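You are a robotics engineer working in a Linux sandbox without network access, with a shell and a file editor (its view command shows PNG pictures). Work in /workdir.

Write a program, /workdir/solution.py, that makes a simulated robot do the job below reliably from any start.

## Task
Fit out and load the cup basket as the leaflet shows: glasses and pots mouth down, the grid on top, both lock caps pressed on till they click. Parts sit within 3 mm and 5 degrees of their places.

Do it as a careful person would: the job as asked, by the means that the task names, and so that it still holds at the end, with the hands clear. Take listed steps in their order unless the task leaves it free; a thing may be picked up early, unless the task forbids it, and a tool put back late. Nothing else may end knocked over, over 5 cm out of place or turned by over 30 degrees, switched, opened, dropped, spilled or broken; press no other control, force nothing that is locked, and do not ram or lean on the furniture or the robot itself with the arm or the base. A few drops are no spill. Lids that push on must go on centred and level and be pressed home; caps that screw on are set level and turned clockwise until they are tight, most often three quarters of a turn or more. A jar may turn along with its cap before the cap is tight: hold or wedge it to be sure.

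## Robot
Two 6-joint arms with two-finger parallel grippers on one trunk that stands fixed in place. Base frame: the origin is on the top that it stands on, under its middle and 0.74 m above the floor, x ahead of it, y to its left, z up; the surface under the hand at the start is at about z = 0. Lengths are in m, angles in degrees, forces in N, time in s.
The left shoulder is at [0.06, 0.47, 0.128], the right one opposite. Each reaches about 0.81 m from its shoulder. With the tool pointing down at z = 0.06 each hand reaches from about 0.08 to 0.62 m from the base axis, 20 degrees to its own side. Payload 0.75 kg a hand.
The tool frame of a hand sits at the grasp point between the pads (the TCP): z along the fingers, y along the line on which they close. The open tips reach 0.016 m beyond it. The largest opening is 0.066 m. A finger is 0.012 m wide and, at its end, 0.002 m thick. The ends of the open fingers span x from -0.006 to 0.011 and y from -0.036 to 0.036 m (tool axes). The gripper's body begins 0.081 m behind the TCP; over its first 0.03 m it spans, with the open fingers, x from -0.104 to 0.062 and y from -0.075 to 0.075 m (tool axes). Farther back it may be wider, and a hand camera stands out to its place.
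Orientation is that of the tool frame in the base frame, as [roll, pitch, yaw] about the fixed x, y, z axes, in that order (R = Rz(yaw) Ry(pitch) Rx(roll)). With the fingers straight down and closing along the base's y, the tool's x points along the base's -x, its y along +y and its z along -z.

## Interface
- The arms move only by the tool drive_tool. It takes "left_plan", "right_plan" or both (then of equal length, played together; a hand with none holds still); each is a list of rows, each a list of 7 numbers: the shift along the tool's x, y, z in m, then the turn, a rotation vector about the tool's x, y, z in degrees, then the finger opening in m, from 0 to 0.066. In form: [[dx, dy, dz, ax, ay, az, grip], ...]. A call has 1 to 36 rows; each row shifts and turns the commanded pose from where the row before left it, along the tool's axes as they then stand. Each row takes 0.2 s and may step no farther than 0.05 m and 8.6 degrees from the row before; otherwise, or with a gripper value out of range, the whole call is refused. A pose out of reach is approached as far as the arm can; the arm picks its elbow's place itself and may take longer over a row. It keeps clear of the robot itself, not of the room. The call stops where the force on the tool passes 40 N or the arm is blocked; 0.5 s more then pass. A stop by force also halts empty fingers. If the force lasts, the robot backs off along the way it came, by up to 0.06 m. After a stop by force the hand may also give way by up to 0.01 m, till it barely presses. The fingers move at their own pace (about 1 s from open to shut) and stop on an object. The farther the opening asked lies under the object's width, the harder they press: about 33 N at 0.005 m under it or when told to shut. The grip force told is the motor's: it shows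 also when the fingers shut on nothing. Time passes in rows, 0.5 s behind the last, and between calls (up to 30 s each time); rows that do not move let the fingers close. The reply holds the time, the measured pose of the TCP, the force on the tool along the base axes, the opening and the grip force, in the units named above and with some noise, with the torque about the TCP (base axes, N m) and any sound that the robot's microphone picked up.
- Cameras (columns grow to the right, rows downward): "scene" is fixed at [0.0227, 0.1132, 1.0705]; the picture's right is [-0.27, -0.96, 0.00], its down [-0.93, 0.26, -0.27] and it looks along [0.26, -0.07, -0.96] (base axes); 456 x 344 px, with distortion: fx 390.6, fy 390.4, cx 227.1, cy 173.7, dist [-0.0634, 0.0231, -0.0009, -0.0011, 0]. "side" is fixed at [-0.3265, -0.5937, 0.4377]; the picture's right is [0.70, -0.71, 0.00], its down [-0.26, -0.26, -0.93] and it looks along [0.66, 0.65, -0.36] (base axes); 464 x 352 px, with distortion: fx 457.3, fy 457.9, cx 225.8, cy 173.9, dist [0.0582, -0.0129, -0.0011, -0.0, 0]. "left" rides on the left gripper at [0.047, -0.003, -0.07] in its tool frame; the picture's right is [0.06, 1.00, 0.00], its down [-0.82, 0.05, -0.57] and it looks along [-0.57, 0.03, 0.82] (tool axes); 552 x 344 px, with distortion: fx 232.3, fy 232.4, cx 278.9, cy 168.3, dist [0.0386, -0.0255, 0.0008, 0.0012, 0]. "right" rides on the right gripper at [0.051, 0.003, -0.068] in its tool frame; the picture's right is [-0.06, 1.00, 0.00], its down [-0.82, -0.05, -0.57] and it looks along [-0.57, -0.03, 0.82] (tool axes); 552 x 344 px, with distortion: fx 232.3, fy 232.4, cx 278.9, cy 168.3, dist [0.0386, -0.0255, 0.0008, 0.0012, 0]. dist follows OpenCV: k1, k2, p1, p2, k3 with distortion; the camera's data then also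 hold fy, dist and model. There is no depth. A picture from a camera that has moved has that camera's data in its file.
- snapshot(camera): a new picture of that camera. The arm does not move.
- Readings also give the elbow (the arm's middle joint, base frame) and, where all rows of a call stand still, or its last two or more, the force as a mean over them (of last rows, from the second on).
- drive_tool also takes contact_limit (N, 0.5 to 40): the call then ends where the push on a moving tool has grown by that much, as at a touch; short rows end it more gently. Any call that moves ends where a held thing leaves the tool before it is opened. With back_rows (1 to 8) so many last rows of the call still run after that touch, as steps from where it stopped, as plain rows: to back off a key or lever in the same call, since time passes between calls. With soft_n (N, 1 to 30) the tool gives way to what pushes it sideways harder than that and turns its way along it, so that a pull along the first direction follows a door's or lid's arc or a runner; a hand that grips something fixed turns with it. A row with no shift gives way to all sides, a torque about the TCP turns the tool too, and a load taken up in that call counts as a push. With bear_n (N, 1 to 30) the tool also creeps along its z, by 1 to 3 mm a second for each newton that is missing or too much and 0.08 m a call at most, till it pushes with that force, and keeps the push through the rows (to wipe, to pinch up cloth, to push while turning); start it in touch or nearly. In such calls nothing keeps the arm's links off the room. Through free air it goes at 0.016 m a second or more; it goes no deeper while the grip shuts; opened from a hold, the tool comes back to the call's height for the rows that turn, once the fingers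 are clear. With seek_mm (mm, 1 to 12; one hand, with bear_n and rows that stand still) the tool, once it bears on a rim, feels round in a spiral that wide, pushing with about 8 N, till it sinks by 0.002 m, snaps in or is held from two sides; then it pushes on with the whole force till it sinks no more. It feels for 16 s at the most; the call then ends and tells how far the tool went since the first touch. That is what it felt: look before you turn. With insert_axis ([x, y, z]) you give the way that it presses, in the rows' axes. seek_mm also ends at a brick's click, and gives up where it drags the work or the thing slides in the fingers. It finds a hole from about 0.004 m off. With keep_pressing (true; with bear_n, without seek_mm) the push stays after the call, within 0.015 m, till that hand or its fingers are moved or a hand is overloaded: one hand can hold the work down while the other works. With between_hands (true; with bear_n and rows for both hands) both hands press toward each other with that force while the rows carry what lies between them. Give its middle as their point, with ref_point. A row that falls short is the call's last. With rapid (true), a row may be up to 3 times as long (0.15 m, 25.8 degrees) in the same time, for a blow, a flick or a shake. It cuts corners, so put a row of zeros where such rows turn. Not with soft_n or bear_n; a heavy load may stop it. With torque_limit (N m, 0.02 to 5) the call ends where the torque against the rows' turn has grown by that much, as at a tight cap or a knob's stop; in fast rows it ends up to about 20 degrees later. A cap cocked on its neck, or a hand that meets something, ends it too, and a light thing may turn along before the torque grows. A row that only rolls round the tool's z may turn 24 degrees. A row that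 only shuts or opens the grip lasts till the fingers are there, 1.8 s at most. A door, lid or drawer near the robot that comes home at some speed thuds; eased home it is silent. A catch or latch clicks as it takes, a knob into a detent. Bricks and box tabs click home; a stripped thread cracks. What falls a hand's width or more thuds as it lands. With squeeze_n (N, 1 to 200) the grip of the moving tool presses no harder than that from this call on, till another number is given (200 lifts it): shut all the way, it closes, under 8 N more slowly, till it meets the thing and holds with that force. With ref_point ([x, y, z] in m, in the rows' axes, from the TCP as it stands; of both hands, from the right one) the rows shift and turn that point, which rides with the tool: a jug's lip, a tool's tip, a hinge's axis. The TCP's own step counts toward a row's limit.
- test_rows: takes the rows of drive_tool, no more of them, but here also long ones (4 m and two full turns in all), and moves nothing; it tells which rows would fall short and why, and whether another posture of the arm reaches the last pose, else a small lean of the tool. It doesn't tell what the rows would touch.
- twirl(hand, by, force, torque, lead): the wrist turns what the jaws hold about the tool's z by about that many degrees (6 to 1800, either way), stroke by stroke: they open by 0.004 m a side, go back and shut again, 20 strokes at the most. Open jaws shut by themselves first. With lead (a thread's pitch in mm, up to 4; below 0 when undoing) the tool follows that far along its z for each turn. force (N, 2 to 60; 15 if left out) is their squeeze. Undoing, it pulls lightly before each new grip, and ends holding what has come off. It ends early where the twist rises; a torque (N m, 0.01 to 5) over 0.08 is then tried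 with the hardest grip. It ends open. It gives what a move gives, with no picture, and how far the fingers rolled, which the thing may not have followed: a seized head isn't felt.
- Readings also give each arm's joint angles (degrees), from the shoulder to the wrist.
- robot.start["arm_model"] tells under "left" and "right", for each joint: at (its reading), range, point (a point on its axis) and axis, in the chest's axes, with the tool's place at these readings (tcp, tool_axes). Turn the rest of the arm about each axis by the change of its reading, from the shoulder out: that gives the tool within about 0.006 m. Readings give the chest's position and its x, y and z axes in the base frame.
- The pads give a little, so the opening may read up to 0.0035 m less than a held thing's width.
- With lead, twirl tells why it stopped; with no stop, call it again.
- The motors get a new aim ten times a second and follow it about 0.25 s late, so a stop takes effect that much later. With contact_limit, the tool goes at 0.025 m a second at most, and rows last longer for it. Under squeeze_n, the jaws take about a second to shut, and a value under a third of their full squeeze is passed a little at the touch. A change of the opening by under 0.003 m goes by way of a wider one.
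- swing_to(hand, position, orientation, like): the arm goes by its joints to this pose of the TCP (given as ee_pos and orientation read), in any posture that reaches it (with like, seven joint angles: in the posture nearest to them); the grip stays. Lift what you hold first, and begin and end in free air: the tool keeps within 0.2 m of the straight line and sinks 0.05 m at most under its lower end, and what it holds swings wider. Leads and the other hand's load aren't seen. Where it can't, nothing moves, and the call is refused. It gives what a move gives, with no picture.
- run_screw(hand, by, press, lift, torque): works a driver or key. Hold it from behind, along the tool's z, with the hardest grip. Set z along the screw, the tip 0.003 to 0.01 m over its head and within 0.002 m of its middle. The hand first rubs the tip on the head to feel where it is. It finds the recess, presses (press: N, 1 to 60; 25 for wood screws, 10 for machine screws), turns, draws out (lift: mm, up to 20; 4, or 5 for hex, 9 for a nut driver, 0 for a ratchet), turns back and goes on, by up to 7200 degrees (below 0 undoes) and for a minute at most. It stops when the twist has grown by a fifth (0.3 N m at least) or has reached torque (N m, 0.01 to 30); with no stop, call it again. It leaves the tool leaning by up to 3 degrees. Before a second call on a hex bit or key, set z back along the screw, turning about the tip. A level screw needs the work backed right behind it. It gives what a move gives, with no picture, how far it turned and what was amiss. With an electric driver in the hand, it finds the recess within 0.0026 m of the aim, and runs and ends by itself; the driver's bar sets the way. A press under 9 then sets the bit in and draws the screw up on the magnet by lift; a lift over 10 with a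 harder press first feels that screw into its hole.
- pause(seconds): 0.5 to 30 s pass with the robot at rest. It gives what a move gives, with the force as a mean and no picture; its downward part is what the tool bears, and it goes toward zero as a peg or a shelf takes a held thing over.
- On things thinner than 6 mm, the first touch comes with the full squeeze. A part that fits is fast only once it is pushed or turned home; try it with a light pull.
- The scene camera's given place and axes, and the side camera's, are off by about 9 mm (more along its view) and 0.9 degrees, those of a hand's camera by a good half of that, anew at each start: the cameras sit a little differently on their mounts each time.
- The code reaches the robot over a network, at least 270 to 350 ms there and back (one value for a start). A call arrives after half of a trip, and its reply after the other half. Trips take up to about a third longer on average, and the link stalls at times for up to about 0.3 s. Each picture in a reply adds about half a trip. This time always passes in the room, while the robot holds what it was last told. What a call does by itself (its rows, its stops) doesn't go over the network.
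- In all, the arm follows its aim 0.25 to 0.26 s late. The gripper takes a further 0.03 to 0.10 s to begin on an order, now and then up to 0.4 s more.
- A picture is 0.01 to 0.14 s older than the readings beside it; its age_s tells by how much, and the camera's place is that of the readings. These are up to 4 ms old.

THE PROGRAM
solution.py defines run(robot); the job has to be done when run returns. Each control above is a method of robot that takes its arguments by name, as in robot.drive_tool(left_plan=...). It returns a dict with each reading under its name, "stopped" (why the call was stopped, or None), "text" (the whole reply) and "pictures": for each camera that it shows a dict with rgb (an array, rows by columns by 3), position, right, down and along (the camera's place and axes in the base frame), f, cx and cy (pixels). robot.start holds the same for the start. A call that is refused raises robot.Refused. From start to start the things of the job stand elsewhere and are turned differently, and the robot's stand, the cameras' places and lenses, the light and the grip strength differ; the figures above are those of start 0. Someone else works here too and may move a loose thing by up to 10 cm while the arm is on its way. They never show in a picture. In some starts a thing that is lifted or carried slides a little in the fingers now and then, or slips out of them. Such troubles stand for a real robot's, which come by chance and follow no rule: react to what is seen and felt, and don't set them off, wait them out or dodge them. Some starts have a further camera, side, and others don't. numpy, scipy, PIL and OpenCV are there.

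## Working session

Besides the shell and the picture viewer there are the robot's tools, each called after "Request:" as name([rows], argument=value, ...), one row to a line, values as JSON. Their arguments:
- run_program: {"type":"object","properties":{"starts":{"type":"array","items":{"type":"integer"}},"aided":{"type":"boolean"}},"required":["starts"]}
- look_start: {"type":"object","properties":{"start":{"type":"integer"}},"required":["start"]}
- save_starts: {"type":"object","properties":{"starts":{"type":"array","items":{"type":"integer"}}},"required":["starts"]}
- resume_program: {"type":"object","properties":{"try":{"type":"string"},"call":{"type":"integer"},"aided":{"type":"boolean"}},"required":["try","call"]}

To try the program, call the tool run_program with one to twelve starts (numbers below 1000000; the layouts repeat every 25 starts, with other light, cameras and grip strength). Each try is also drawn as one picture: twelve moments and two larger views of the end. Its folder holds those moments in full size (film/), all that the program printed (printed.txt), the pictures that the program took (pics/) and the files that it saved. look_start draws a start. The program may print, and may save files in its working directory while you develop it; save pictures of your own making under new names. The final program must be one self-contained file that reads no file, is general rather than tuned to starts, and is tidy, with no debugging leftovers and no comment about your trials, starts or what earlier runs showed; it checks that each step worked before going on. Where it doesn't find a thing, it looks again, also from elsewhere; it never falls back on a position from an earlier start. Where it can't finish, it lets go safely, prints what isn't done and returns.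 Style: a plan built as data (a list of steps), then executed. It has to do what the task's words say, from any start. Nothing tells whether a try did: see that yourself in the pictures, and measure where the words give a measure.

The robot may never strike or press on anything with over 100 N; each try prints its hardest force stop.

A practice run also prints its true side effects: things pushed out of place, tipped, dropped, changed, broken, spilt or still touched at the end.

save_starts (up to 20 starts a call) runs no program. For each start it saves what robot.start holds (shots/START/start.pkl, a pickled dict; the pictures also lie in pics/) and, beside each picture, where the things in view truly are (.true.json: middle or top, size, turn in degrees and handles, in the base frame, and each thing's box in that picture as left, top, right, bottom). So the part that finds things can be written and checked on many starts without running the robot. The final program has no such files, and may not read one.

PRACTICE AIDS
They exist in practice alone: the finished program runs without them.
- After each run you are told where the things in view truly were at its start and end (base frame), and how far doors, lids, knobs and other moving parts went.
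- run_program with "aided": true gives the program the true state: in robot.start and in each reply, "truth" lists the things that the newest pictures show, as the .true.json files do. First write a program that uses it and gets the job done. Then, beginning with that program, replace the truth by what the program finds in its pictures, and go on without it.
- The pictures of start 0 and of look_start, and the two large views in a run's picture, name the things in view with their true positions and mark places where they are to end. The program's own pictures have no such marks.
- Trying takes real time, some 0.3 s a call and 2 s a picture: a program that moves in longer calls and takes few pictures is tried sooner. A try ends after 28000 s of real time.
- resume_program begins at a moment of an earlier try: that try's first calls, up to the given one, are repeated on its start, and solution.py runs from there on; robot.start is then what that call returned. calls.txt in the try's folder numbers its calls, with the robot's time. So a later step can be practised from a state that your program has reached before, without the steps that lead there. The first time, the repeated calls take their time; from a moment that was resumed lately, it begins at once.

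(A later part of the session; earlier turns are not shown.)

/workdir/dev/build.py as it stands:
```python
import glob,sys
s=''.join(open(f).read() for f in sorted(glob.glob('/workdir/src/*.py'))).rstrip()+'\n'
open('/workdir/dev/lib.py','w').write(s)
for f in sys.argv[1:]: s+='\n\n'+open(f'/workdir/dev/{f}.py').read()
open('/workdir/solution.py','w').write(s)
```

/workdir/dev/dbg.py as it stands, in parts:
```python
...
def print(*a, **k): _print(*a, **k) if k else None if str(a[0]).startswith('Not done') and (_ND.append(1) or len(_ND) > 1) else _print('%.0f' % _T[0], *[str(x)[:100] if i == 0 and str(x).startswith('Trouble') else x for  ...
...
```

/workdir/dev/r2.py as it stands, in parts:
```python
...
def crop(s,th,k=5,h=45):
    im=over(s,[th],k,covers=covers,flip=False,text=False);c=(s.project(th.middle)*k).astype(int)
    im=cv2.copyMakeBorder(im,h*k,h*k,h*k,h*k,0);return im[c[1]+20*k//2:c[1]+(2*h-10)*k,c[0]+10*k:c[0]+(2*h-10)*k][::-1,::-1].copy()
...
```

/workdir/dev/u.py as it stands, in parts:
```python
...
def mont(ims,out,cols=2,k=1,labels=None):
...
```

Request:
run_program(starts=[200,206,207,215,216,220,221,222,223,224,202,211])

```text
start 200: the program ran to its end; ended at 967 s after 579 calls; force stops 0; side effects: none; picture: runs/059_start200/film.png
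truly, at the start (base frame, m): 
truly, at the end (base frame, m): cup basket middle [0.294, 0.061, 0.048], turned 75.0 degrees; long divider middle [0.326, 0.053, 0.03], turned -105.0 degrees; cross divider middle [0.286, 0.029, 0.03], turned -15.0 degrees; long divider middle [0.264, 0.069, 0.03], turned -105.0 degrees; cross divider middle [0.304, 0.093, 0.03], turned -15.0 degrees; shot glass middle [0.25, 0.143, 0.038], turned 133.0 degrees; shot glass middle [0.233, 0.078, 0.038], turned 173.0 degrees; shot glass middle [0.216, 0.011, 0.038], turned 152.0 degrees; sauce pot middle [0.294, 0.061, 0.035], turned 58.0 degrees; sauce pot middle [0.311, 0.127, 0.035], turned 68.0 degrees; sauce pot middle [0.277, -0.006, 0.035], turned 117.0 degrees; cream pot middle [0.339, -0.02, 0.036], turned 20.0 degrees; cream pot middle [0.373, 0.111, 0.036], turned 44.0 degrees; cream pot middle [0.357, 0.045, 0.036], turned 97.0 degrees; cover grid middle [0.294, 0.06, 0.091], turned -105.0 degrees; lock cap middle [0.266, -0.048, 0.091], turned 136.0 degrees

start 206: the program ran to its end; ended at 1084 s after 586 calls; force stops 0; side effects: none; picture: runs/059_start206/film.png
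truly, at the start (base frame, m): 
truly, at the end (base frame, m): cup basket middle [0.348, 0.018, 0.048], turned -97.0 degrees; long divider middle [0.38, 0.014, 0.03], turned -97.0 degrees; cross divider middle [0.344, -0.016, 0.03], turned -7.0 degrees; long divider middle [0.316, 0.021, 0.03], turned -97.0 degrees; cross divider middle [0.352, 0.051, 0.03], turned -7.0 degrees; shot glass middle [0.284, 0.025, 0.038], turned 39.0 degrees; shot glass middle [0.292, 0.094, 0.038], turned 120.0 degrees; shot glass middle [0.276, -0.043, 0.038], turned -180.0 degrees; sauce pot middle [0.355, 0.086, 0.035], turned 143.0 degrees; sauce pot middle [0.347, 0.019, 0.035], turned 36.0 degrees; sauce pot middle [0.34, -0.05, 0.035], turned -88.0 degrees; cream pot middle [0.419, 0.08, 0.036], turned 106.0 degrees; cream pot middle [0.411, 0.012, 0.036], turned 49.0 degrees; cream pot middle [0.403, -0.057, 0.036], turned 173.0 degrees; cover grid middle [0.348, 0.017, 0.091], turned 83.0 degrees; lock cap middle [0.36, 0.13, 0.091], turned -13.0 degrees

start 207: the program ran to its end; ended at 1022 s after 653 calls; force stops 0; side effects: none; picture: runs/059_start207/film.png
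truly, at the start (base frame, m): 
truly, at the end (base frame, m): cup basket middle [0.328, -0.007, 0.048], turned -87.0 degrees; long divider middle [0.36, -0.006, 0.03], turned -87.0 degrees; cross divider middle [0.331, -0.042, 0.03], turned -177.0 degrees; long divider middle [0.296, -0.009, 0.03], turned -87.0 degrees; cross divider middle [0.326, 0.026, 0.03], turned 3.0 degrees; shot glass middle [0.267, -0.077, 0.038], turned -170.0 degrees; shot glass middle [0.261, 0.059, 0.038], turned 157.0 degrees; shot glass middle [0.264, -0.011, 0.038], turned 69.0 degrees; sauce pot middle [0.331, -0.074, 0.035], turned 133.0 degrees; sauce pot middle [0.325, 0.062, 0.035], turned 146.0 degrees; sauce pot middle [0.328, -0.006, 0.035], turned 144.0 degrees; cream pot middle [0.392, -0.003, 0.036], turned 105.0 degrees; cream pot middle [0.389, 0.065, 0.036], turned 158.0 degrees; cream pot middle [0.396, -0.07, 0.036], turned 67.0 degrees; cover grid middle [0.328, -0.007, 0.091], turned 93.0 degrees; lock cap middle [0.322, 0.106, 0.091], turned 169.0 degrees
Trouble: the left arm has no free way.

start 215: the program ran to its end; ended at 981 s after 584 calls; force stops 0; side effects: none; picture: runs/059_start215/film.png
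truly, at the start (base frame, m): 
truly, at the end (base frame, m): cup basket middle [0.323, 0.009, 0.048], turned 91.0 degrees; long divider middle [0.355, 0.009, 0.03], turned 91.0 degrees; cross divider middle [0.324, -0.026, 0.03], turned -179.0 degrees; long divider middle [0.291, 0.008, 0.03], turned 91.0 degrees; cross divider middle [0.323, 0.042, 0.03], turned -179.0 degrees; shot glass middle [0.26, 0.008, 0.038], turned 55.0 degrees; shot glass middle [0.257, 0.076, 0.038], turned 116.0 degrees; shot glass middle [0.259, -0.06, 0.038], turned -164.0 degrees; sauce pot middle [0.322, 0.077, 0.035], turned 155.0 degrees; sauce pot middle [0.323, -0.06, 0.035], turned -147.0 degrees; sauce pot middle [0.323, 0.011, 0.035], turned 152.0 degrees; cream pot middle [0.386, 0.077, 0.036], turned 118.0 degrees; cream pot middle [0.387, -0.059, 0.036], turned 80.0 degrees; cream pot middle [0.387, 0.01, 0.036], turned 53.0 degrees; cover grid middle [0.324, 0.009, 0.091], turned -89.0 degrees; lock cap middle [0.324, -0.104, 0.091], turned 116.0 degrees

start 216: the program ran to its end; ended at 1038 s after 595 calls; force stops 0; side effects: none; picture: runs/059_start216/film.png
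truly, at the start (base frame, m): 
truly, at the end (base frame, m): cup basket middle [0.365, 0.057, 0.048], turned 9.0 degrees; long divider middle [0.361, 0.088, 0.03], turned 9.0 degrees; cross divider middle [0.399, 0.062, 0.03], turned -81.0 degrees; long divider middle [0.37, 0.025, 0.03], turned 9.0 degrees; cross divider middle [0.331, 0.051, 0.03], turned -82.0 degrees; shot glass middle [0.443, 0.004, 0.038], turned 37.0 degrees; shot glass middle [0.308, -0.017, 0.038], turned 170.0 degrees; shot glass middle [0.376, -0.006, 0.038], turned -170.0 degrees; sauce pot middle [0.366, 0.056, 0.035], turned 147.0 degrees; sauce pot middle [0.434, 0.067, 0.035], turned 14.0 degrees; sauce pot middle [0.298, 0.047, 0.035], turned 106.0 degrees; cream pot middle [0.289, 0.11, 0.036], turned 137.0 degrees; cream pot middle [0.423, 0.13, 0.036], turned 141.0 degrees; cream pot middle [0.356, 0.12, 0.036], turned 147.0 degrees; cover grid middle [0.366, 0.057, 0.091], turned 9.0 degrees; lock cap middle [0.253, 0.04, 0.091], turned 21.0 degrees
Trouble: the cream pot is not where it was.

start 220: the program ran to its end; ended at 1074 s after 598 calls; force stops 0; side effects: none; picture: runs/059_start220/film.png
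truly, at the start (base frame, m): cup basket middle [0.365, 0.0, 0.048], turned -91.0 degrees; long divider middle [0.351, 0.248, 0.03], turned -75.0 degrees; cross divider middle [0.409, 0.263, 0.03], turned -75.0 degrees; long divider middle [0.38, 0.255, 0.03], turned -75.0 degrees; cross divider middle [0.438, 0.271, 0.03], turned -75.0 degrees; shot glass middle [0.111, -0.054, 0.031], turned 76.0 degrees; shot glass middle [0.306, -0.368, 0.033], turned 78.0 degrees; shot glass middle [0.488, -0.28, 0.033], turned 73.0 degrees; sauce pot middle [0.206, -0.155, 0.03], turned 72.0 degrees; sauce pot middle [0.32, -0.18, 0.03], turned 116.0 degrees; sauce pot middle [0.446, -0.384, 0.03], turned 123.0 degrees; cream pot middle [0.133, -0.256, 0.029], turned 122.0 degrees; cream pot middle [0.383, -0.259, 0.031], turned 114.0 degrees; cream pot middle [0.438, -0.183, 0.031], turned 89.0 degrees; cover grid middle [0.137, 0.298, 0.017], turned 172.0 degrees; lock cap middle [0.209, -0.092, 0.011], turned 27.0 degrees
truly, at the end (base frame, m): cup basket middle [0.366, -0.001, 0.048], turned -90.0 degrees; long divider middle [0.398, -0.001, 0.03], turned -90.0 degrees; cross divider middle [0.366, -0.036, 0.03], turned 0.0 degrees; long divider middle [0.334, -0.001, 0.03], turned -90.0 degrees; cross divider middle [0.366, 0.033, 0.03], turned 0.0 degrees; shot glass middle [0.303, 0.066, 0.038], turned -24.0 degrees; shot glass middle [0.302, 0.0, 0.038], turned 62.0 degrees; shot glass middle [0.3, -0.067, 0.038], turned 133.0 degrees; sauce pot middle [0.367, 0.068, 0.035], turned 68.0 degrees; sauce pot middle [0.366, -0.068, 0.035], turned 128.0 degrees; sauce pot middle [0.367, 0.0, 0.035], turned 152.0 degrees; cream pot middle [0.43, -0.001, 0.036],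 turned 76.0 degrees; cream pot middle [0.43, 0.067, 0.036], turned 113.0 degrees; cream pot middle [0.43, -0.069, 0.036], turned 43.0 degrees; cover grid middle [0.366, -0.002, 0.091], turned -90.0 degrees; lock cap middle [0.365, -0.114, 0.091], turned 102.0 degrees

start 221: the program ran to its end; ended at 1078 s after 652 calls; force stops 0; side effects: none; picture: runs/059_start221/film.png
truly, at the start (base frame, m): 
truly, at the end (base frame, m): cup basket middle [0.284, -0.005, 0.048], turned -160.0 degrees; long divider middle [0.273, 0.025, 0.03], turned 20.0 degrees; cross divider middle [0.316, 0.007, 0.03], turned -70.0 degrees; long divider middle [0.296, -0.035, 0.03], turned 20.0 degrees; cross divider middle [0.252, -0.016, 0.03], turned -70.0 degrees; shot glass middle [0.37, -0.043, 0.038], turned 43.0 degrees; shot glass middle [0.242, -0.088, 0.038], turned -177.0 degrees; shot glass middle [0.305, -0.065, 0.038], turned 131.0 degrees; sauce pot middle [0.221, -0.029, 0.035], turned -155.0 degrees; sauce pot middle [0.284, -0.005, 0.035], turned -135.0 degrees; sauce pot middle [0.348, 0.019, 0.035], turned 44.0 degrees; cream pot middle [0.199, 0.032, 0.036], turned 135.0 degrees; cream pot middle [0.327, 0.077, 0.036], turned 103.0 degrees; cream pot middle [0.264, 0.056, 0.036], turned 79.0 degrees; cover grid middle [0.285, -0.004, 0.091], turned 20.0 degrees; lock cap middle [0.178, -0.043, 0.091], turned 118.0 degrees

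start 222: the program ran to its end; ended at 1212 s after 685 calls; force stops 0; side effects: none; picture: runs/059_start222/film.png
truly, at the start (base frame, m): 
truly, at the end (base frame, m): cup basket middle [0.369, 0.097, 0.048], turned 178.0 degrees; long divider middle [0.37, 0.129, 0.03], turned -2.0 degrees; cross divider middle [0.403, 0.095, 0.03], turned -92.0 degrees; long divider middle [0.368, 0.065, 0.03], turned -2.0 degrees; cross divider middle [0.335, 0.099, 0.03], turned -92.0 degrees; shot glass middle [0.436, 0.032, 0.038], turned 61.0 degrees; shot glass middle [0.299, 0.036, 0.038], turned 173.0 degrees; shot glass middle [0.367, 0.034, 0.038], turned -177.0 degrees; sauce pot middle [0.37, 0.097, 0.035], turned 142.0 degrees; sauce pot middle [0.3, 0.101, 0.035], turned -79.0 degrees; sauce pot middle [0.437, 0.094, 0.035], turned -117.0 degrees; cream pot middle [0.303, 0.163, 0.036], turned 49.0 degrees; cream pot middle [0.439, 0.158, 0.036], turned 166.0 degrees; cream pot middle [0.371, 0.16, 0.036], turned 108.0 degrees; cover grid middle [0.369, 0.096, 0.091], turned -2.0 degrees; lock cap middle [0.256, 0.101, 0.091], turned 30.0 degrees
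Trouble: the shot glass is not where it was.

start 223: the program ran to its end; ended at 1427 s after 829 calls; force stops 0; side effects: none; picture: runs/059_start223/film.png
truly, at the start (base frame, m): 
truly, at the end (base frame, m): cup basket middle [0.335, 0.091, 0.048], turned -85.0 degrees; long divider middle [0.367, 0.094, 0.03], turned -85.0 degrees; cross divider middle [0.339, 0.057, 0.03], turned 5.0 degrees; long divider middle [0.303, 0.089, 0.03], turned -85.0 degrees; cross divider middle [0.333, 0.125, 0.03], turned -175.0 degrees; shot glass middle [0.266, 0.153, 0.038], turned 153.0 degrees; shot glass middle [0.271, 0.088, 0.038], turned 109.0 degrees; shot glass middle [0.276, 0.019, 0.038], turned -174.0 degrees; sauce pot middle [0.341, 0.025, 0.035], turned -158.0 degrees; sauce pot middle [0.336, 0.093, 0.035], turned 155.0 degrees; sauce pot middle [0.329, 0.159, 0.035], turned 131.0 degrees; cream pot middle [0.394, 0.164, 0.036], turned -152.0 degrees; cream pot middle [0.405, 0.029, 0.036], turned 49.0 degrees; cream pot middle [0.398, 0.097, 0.036], turned 138.0 degrees; cover grid middle [0.335, 0.091, 0.091], turned -85.0 degrees; lock cap middle [0.344, -0.021, 0.091], turned -138.0 degrees
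Trouble: the cross divider does not go in.
Trouble: the right arm stopped: stopped in row 1 (right hand): the held thing left the tool; the commanded pose is now the measured one.

start 224: the program ran to its end; ended at 1151 s after 684 calls; force stops 0; side effects: none; picture: runs/059_start224/film.png
truly, at the start (base frame, m): 
truly, at the end (base frame, m): cup basket middle [0.374, -0.041, 0.048], turned -7.0 degrees; long divider middle [0.378, -0.009, 0.03], turned -7.0 degrees; cross divider middle [0.407, -0.045, 0.03], turned -97.0 degrees; long divider middle [0.37, -0.072, 0.03], turned -7.0 degrees; cross divider middle [0.34, -0.037, 0.03], turned -97.0 degrees; shot glass middle [0.366, -0.103, 0.038], turned 105.0 degrees; shot glass middle [0.299, -0.095, 0.038], turned 172.0 degrees; shot glass middle [0.434, -0.112, 0.038], turned 88.0 degrees; sauce pot middle [0.306, -0.032, 0.035], turned -164.0 degrees; sauce pot middle [0.442, -0.049, 0.035], turned 22.0 degrees; sauce pot middle [0.374, -0.04, 0.035], turned 161.0 degrees; cream pot middle [0.315, 0.032, 0.036], turned 99.0 degrees; cream pot middle [0.382, 0.024, 0.036], turned -175.0 degrees; cream pot middle [0.45, 0.015, 0.036], turned 13.0 degrees; cover grid middle [0.375, -0.042, 0.091], turned -7.0 degrees; lock cap middle [0.262, -0.027, 0.091], turned 102.0 degrees
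Trouble: the sauce pot is not where it was.

start 202: the program ran to its end; ended at 1069 s after 604 calls; force stops 0; side effects: none; picture: runs/059_start202/film.png
truly, at the start (base frame, m): 
truly, at the end (base frame, m): cup basket middle [0.414, -0.06, 0.048], turned -95.0 degrees; long divider middle [0.446, -0.063, 0.03], turned -95.0 degrees; cross divider middle [0.411, -0.094, 0.03], turned -5.0 degrees; long divider middle [0.382, -0.057, 0.03], turned -95.0 degrees; cross divider middle [0.418, -0.026, 0.03], turned -5.0 degrees; shot glass middle [0.35, -0.054, 0.038], turned 83.0 degrees; shot glass middle [0.356, 0.014, 0.038], turned 102.0 degrees; shot glass middle [0.345, -0.123, 0.038], turned -19.0 degrees; sauce pot middle [0.419, 0.008, 0.035], turned 67.0 degrees; sauce pot middle [0.409, -0.128, 0.035], turned 83.0 degrees; sauce pot middle [0.414, -0.059, 0.035], turned 69.0 degrees; cream pot middle [0.472, -0.133, 0.036], turned 65.0 degrees; cream pot middle [0.484, 0.003, 0.036], turned 90.0 degrees; cream pot middle [0.478, -0.065, 0.036], turned 141.0 degrees; cover grid middle [0.415, -0.06, 0.091], turned 85.0 degrees; lock cap middle [0.404, -0.172, 0.091], turned -99.0 degrees

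start 211: the program ran to its end; ended at 1104 s after 654 calls; force stops 0; side effects: none; picture: runs/059_start211/film.png
truly, at the start (base frame, m): 
truly, at the end (base frame, m): cup basket middle [0.391, -0.051, 0.048], turned -95.0 degrees; long divider middle [0.423, -0.054, 0.03], turned -96.0 degrees; cross divider middle [0.387, -0.085, 0.03], turned -5.0 degrees; long divider middle [0.359, -0.048, 0.03], turned -96.0 degrees; cross divider middle [0.395, -0.017, 0.03], turned -5.0 degrees; shot glass middle [0.327, -0.046, 0.038], turned 44.0 degrees; shot glass middle [0.334, 0.023, 0.038], turned 111.0 degrees; shot glass middle [0.322, -0.111, 0.038], turned -15.0 degrees; sauce pot middle [0.397, 0.018, 0.035], turned 92.0 degrees; sauce pot middle [0.385, -0.119, 0.035], turned 142.0 degrees; sauce pot middle [0.392, -0.05, 0.035], turned -170.0 degrees; cream pot middle [0.462, 0.01, 0.036], turned 117.0 degrees; cream pot middle [0.455, -0.056, 0.036], turned 97.0 degrees; cream pot middle [0.448, -0.125, 0.036], turned 33.0 degrees; cover grid middle [0.391, -0.051, 0.091], turned -95.0 degrees; lock cap middle [0.402, 0.062, 0.091], turned 76.0 degrees
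```

```bash
cd /workdir && cat <<'EOF' | python3 dev/score.py
200 294 61 75|250 143 233 78 216 11|294 61 311 127 277 -6|339 -20 373 111 357 45
206 348 18 -97|284 25 292 94 276 -43|355 86 347 19 340 -50|419 80 411 12 403 -57
207 328 -7 -87|267 -77 261 59 264 -11|331 -74 325 62 328 -6|392 -3 389 65 396 -70
215 323 9 91|260 8 257 76 259 -60|322 77 323 -60 323 11|386 77 387 -59 387 10
216 365 57 9|443 4 308 -17 376 -6|366 56 434 67 298 47|289 110 423 130 356 120
220 366 -1 -90|303 66 302 0 300 -67|367 68 366 -68 367 0|430 -1 430 67 430 -69
221 284 -5 -160|370 -43 242 -88 305 -65|221 -29 284 -5 348 19|199 32 327 77 264 56
222 369 97 178|436 32 299 36 367 34|370 97 300 101 437 94|303 163 439 158 371 160
223 335 91 -85|266 153 271 88 276 19|341 25 336 93 329 159|394 164 405 29 398 97
224 374 -41 -7|366 -103 299 -95 434 -112|306 -32 442 -49 374 -40|315 32 382 24 450 15
202 414 -60 -95|350 -54 356 14 345 -123|419 8 409 -128 414 -59|472 -133 484 3 478 -65
211 391 -51 -95|327 -46 334 23 322 -111|397 18 385 -119 392 -50|462 10 455 -56 448 -125
EOF
ls runs | tail -15; cat dev/score.py; cp solution.py /tmp/sol_before.py; python3 dev/build.py; cmp solution.py /tmp/sol_before.py && echo same
```

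```text
200 max 1.7 [0.3 0.9 1.7] [0.  0.7 1.4] [1.5 1.  1.3]
206 max 2.4 [0.9 1.  1.3] [1.4 1.4 0.6] [2.4 1.9 0.4]
207 max 1.6 [1.4 1.5 0.7] [1.1 1.2 1. ] [0.7 1.  1.6]
215 max 2.0 [1.  0.8 1.2] [0.2 1.6 2. ] [1.1 1.6 0.1]
216 max 1.9 [0.9 0.2 1. ] [1.4 1.9 0.7] [1.2 1.2 1. ]
220 max 2.8 [1.4 1.  2.8] [1.4 1.  1.4] [0. 0. 0.]
221 max 2.1 [1.1 0.4 0.9] [1.2 0.  0.7] [0.8 1.7 2.1]
222 max 1.9 [1.8 0.6 1. ] [1.  1.9 0.6] [0.4 0.6 1. ]
223 max 2.6 [0.7 2.6 1.8] [1.7 2.2 0.3] [1.2 0.4 0.9]
224 max 1.5 [1.5 1.3 0.9] [0.9 0.6 1. ] [1.4 1.5 1. ]
202 max 1.1 [0.5 0.7 1.1] [1. 1. 1.] [0.4 0.9 0.6]
211 max 2.3 [0.6 1.1 2.3] [1.3 0.3 1.4] [1.8 0.6 1.1]
056_start23
057_start183
058_start183
059_start200
059_start202
059_start206
059_start207
059_start211
059_start215
059_start216
059_start220
059_start221
059_start222
059_start223
059_start224
"""stdin lines: start bx by yaw | L x y x y | X x y x y | G xy*3 | S xy*3 | C xy*3 | grid xy | cap xy   (mm)"""
import sys, numpy as np
for l in sys.stdin:
    p = [np.array(s.split(), float) for s in l.split('|')]
    if len(p) < 2: continue
    n, bx, by, a = p[0]; a = np.radians(a); R = np.array([[np.cos(a), -np.sin(a)], [np.sin(a), np.cos(a)]])
    if R[:, 1].sum() < 0: R = -R
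    cells = lambda y: [(x, y) for x in (-68, 0, 68)]
    want = [[(0, 32), (0, -32)], [(34, 0), (-34, 0)], cells(-64), cells(0), cells(64), [(0, 0)], [(113, 0), (-113, 0)]]
    if len(p) == 4: want = want[2:5]
    out = []
    for q, w in zip(p[1:], want):
        loc = (q.reshape(-1, 2) - (bx, by)) @ R
        d = np.linalg.norm(loc[:, None] - np.array(w), axis=2)
        assert len(set(d.argmin(1))) == len(d)
        out.append(d.min(1).round(1))
    print(int(n), 'max %.1f' % max(o.max() for o in out), *out)
same
```

```bash
cd /workdir && cat > /tmp/mont.py <<'EOF'
import glob,sys
from PIL import Image, ImageDraw
fs=sorted(glob.glob('runs/%s_start*/film.png'%sys.argv[1]))
print(len(fs), Image.open(fs[0]).size)
W,H=530,400
M=Image.new('RGB',(W*4,H*3))
for i,f in enumerate(fs):
    im=Image.open(f).convert('RGB').crop((55,600,585,1000))
    ImageDraw.Draw(im).text((5,5),f.split('/')[1],fill=(255,0,0))
    M.paste(im,((i%4)*W,(i//4)*H))
M.save('/tmp/mont.png')
EOF
python3 /tmp/mont.py 059; ls runs/059_start200 runs/059_start200/film
```

```text
12 (1280, 1000)
runs/059_start200:
calls.txt
film
film.png
pics
printed.txt
solution.py

runs/059_start200/film:
00_0s.png
01_36s.png
02_69s.png
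03_111s.png
04_162s.png
05_232s.png
06_288s.png
07_407s.png
08_563s.png
09_744s.png
10_826s.png
11_967s.png
```

View /tmp/mont.png

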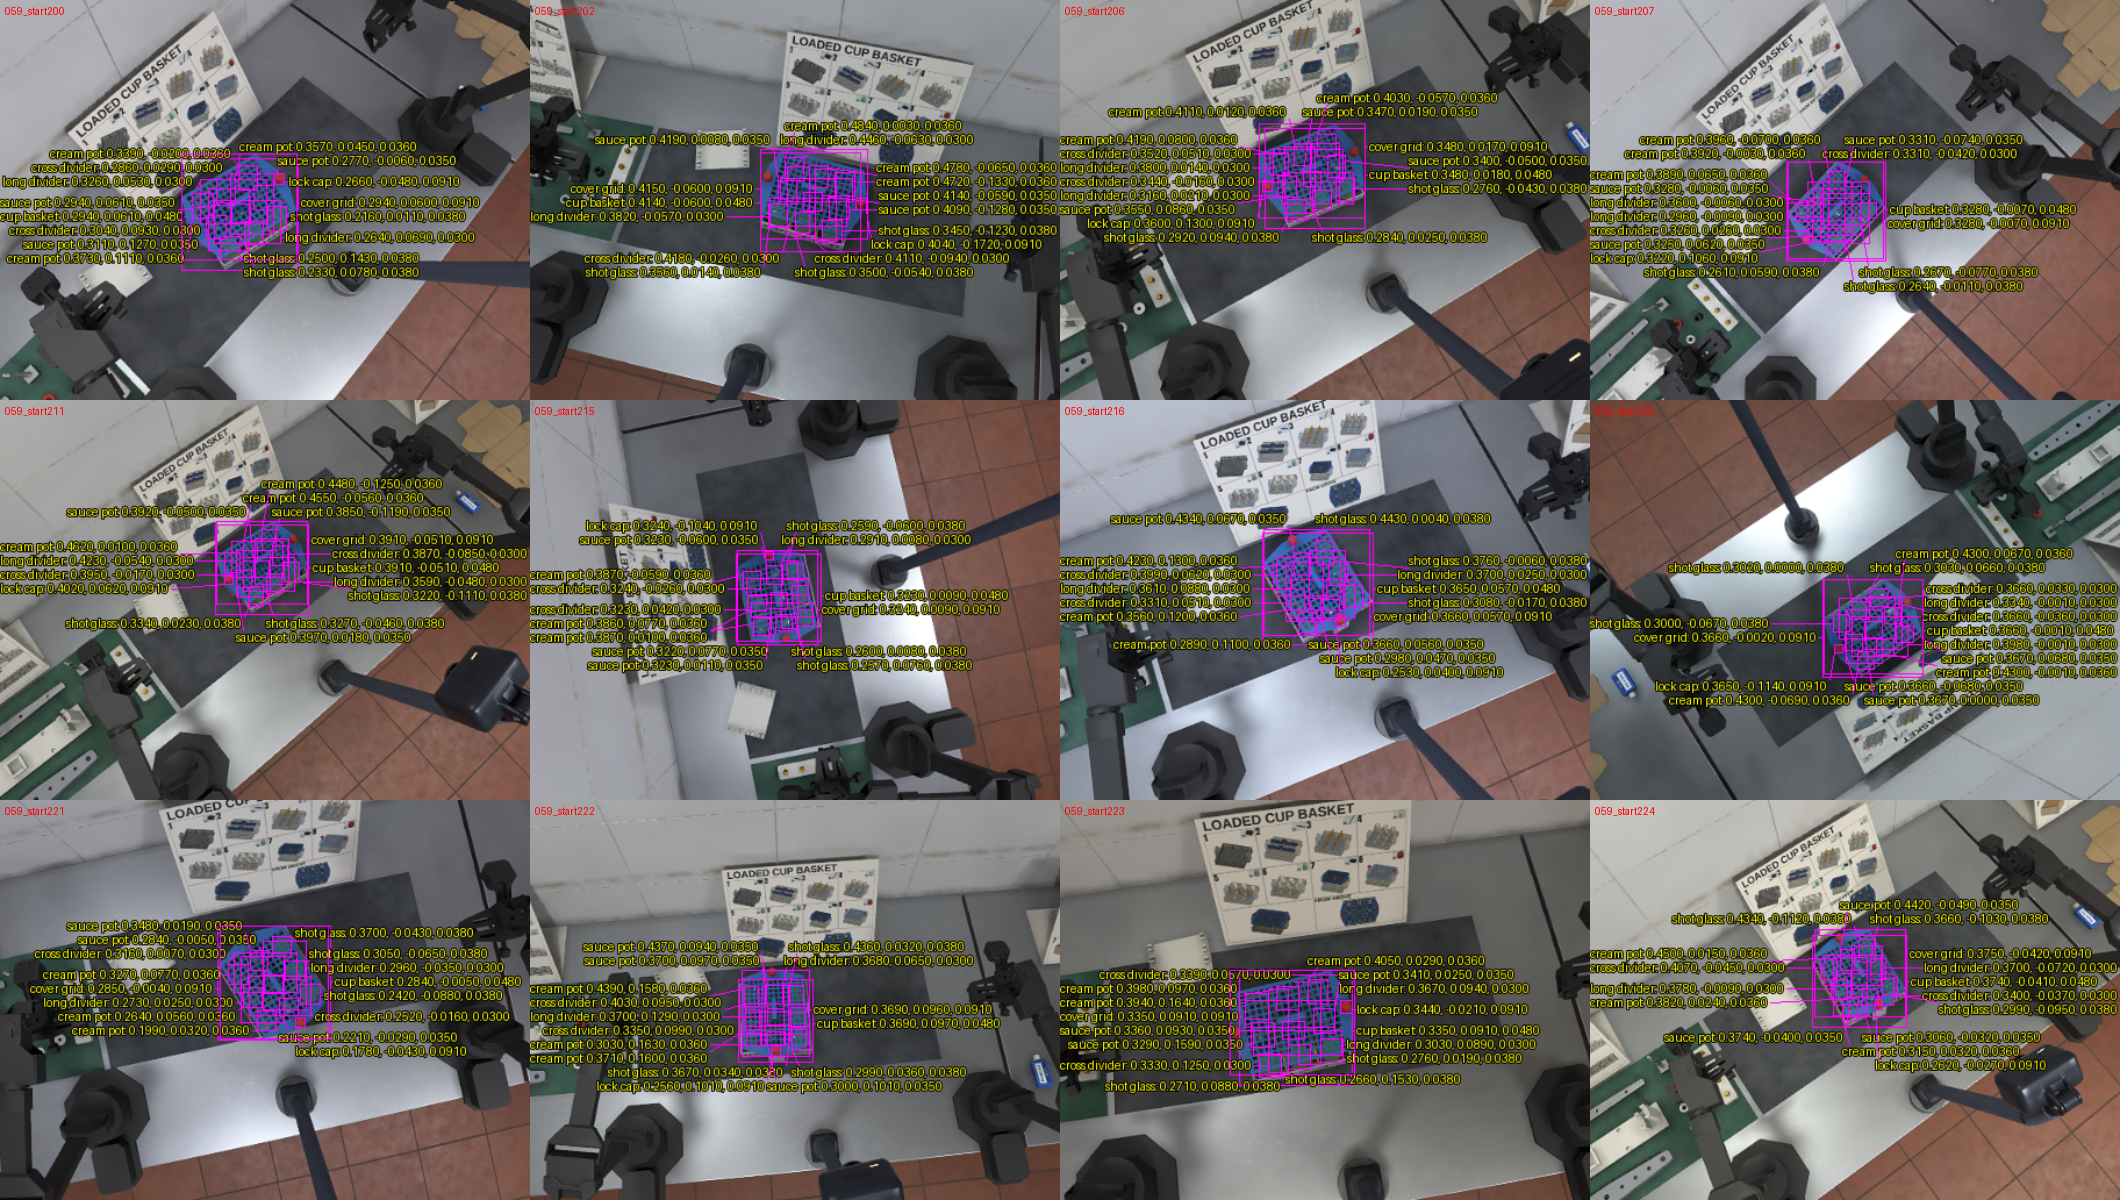

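```bash
cd /workdir && cat > /tmp/mont2.py <<'EOF'
import glob,sys
import numpy as np
from PIL import Image, ImageDraw
ds=sorted(glob.glob('runs/%s_start*'%sys.argv[1]))
S=400
M=Image.new('RGB',(S*4,S*3))
for i,d in enumerate(ds):
    f=sorted(glob.glob(d+'/pics/*scene.png'))[-1]
    im=Image.open(f).convert('RGB'); a=np.asarray(im).astype(int)
    from scipy import ndimage as ni
    m=(a[...,2]-a[...,0]>30)
    m=ni.binary_closing(m,iterations=3)
    l,n=ni.label(m); k=np.argmax(np.bincount(l.ravel())[1:])+1
    y,x=ni.center_of_mass(l==k)
    r=im.size[0]*0.17
    c=im.crop((int(x-r),int(y-r),int(x+r),int(y+r))).resize((S,S),Image.LANCZOS)
    ImageDraw.Draw(c).text((5,5),d.split('/')[1]+' '+f.split('/')[-1],fill=(255,255,0))
    M.paste(c,((i%4)*S,(i//4)*S))
M.save('/tmp/mont2.png')
EOF
python3 /tmp/mont2.py 059; tail -n 3 runs/059_start*/printed.txt | head -80
```

```text
==> runs/059_start200/printed.txt <==

==> runs/059_start202/printed.txt <==

==> runs/059_start206/printed.txt <==

==> runs/059_start207/printed.txt <==
Trouble: the left arm has no free way.

==> runs/059_start211/printed.txt <==

==> runs/059_start215/printed.txt <==

==> runs/059_start216/printed.txt <==
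Trouble: the cream pot is not where it was.

==> runs/059_start220/printed.txt <==

==> runs/059_start221/printed.txt <==

==> runs/059_start222/printed.txt <==
Trouble: the shot glass is not where it was.

==> runs/059_start223/printed.txt <==
Trouble: the cross divider does not go in.
Trouble: the right arm stopped: stopped in row 1 (right hand): the held thing left the tool; the commanded pose is now the measured one.

==> runs/059_start224/printed.txt <==
Trouble: the sauce pot is not where it was.
```

View /tmp/mont2.png

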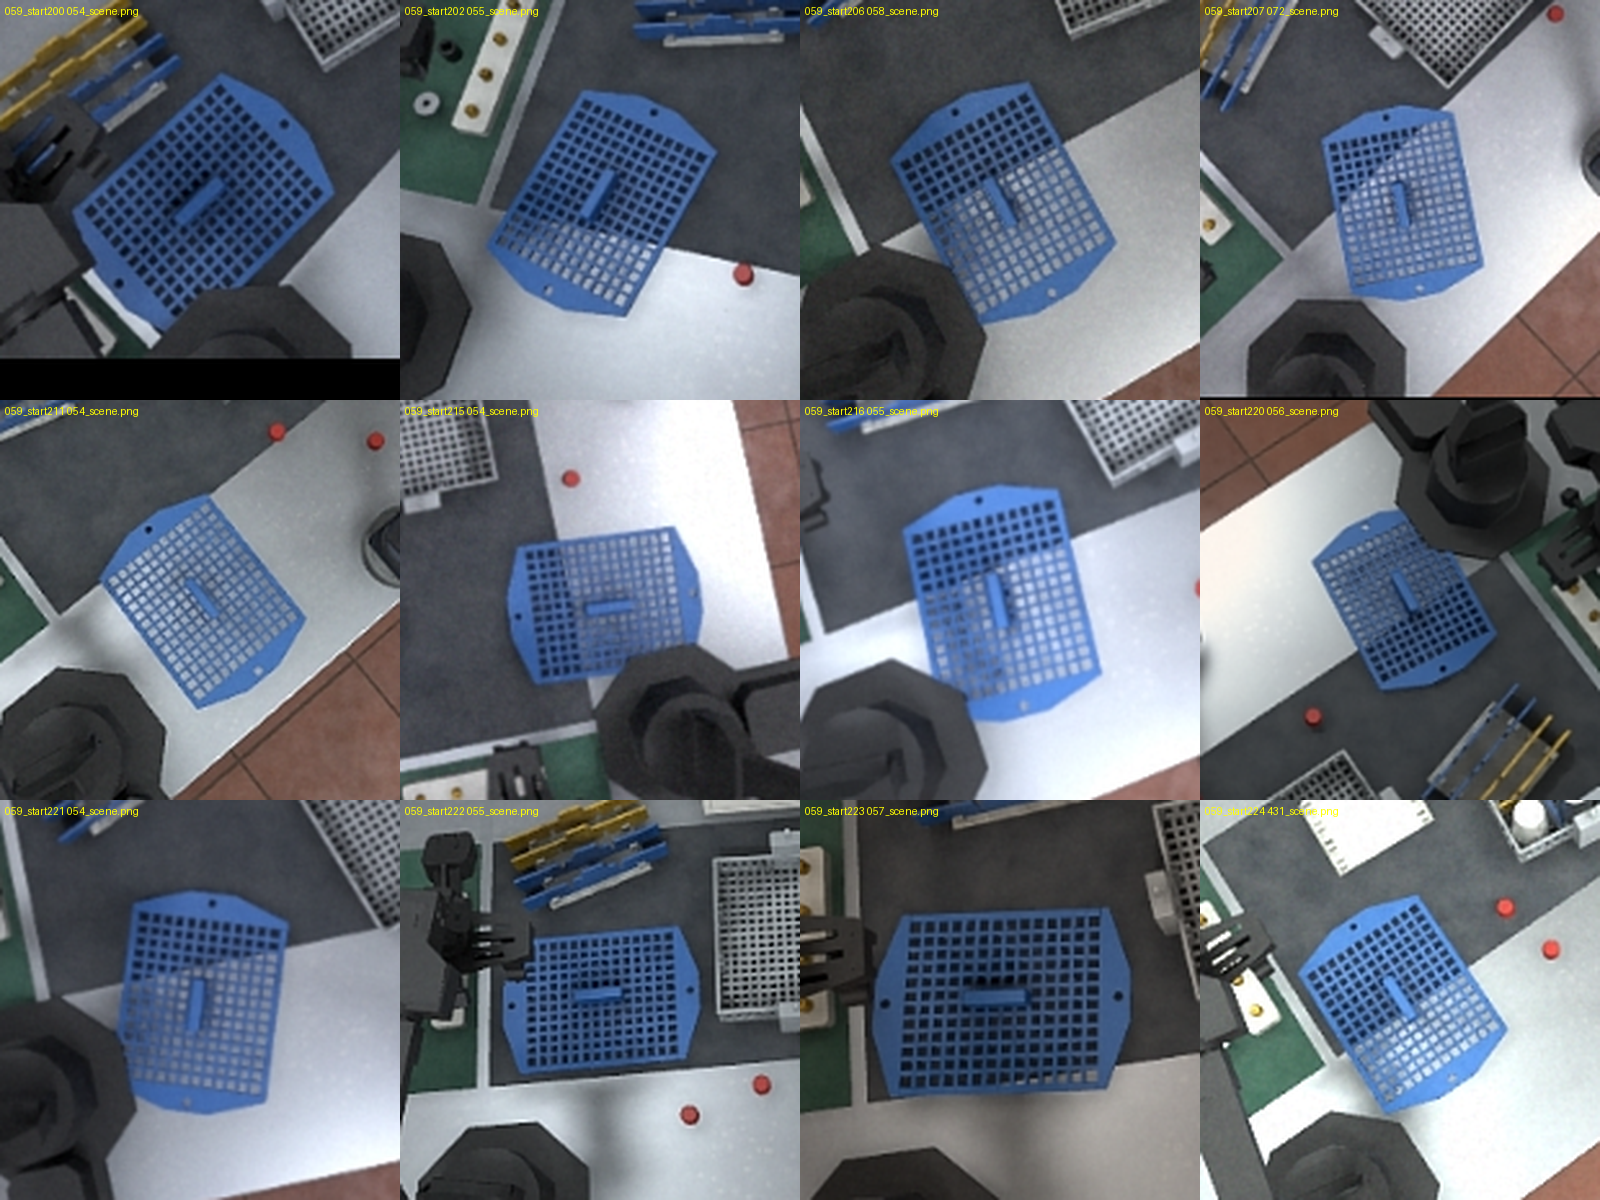

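```bash
cd /workdir && sed -i "s#/pics/\*scene.png#/film/11_*.png#" /tmp/mont2.py && python3 /tmp/mont2.py 059; python3 -c "
from PIL import Image; import glob
print(Image.open(glob.glob('runs/059_start200/film/11_*')[0]).size)"; for d in runs/059_start*; do echo $d $(grep -ci click $d/calls.txt); done; tail -n 5 runs/059_start200/calls.txt | cut -c1-250
```

```text
(640, 400)
runs/059_start200 0
runs/059_start202 0
runs/059_start206 0
runs/059_start207 0
runs/059_start211 0
runs/059_start215 0
runs/059_start216 0
runs/059_start220 0
runs/059_start221 0
runs/059_start222 0
runs/059_start223 0
runs/059_start224 0
575 958.9 s drive_tool
576 959.2 s snapshot
577 959.7 s snapshot
578 963.3 s drive_tool
579 967.3 s drive_tool
```

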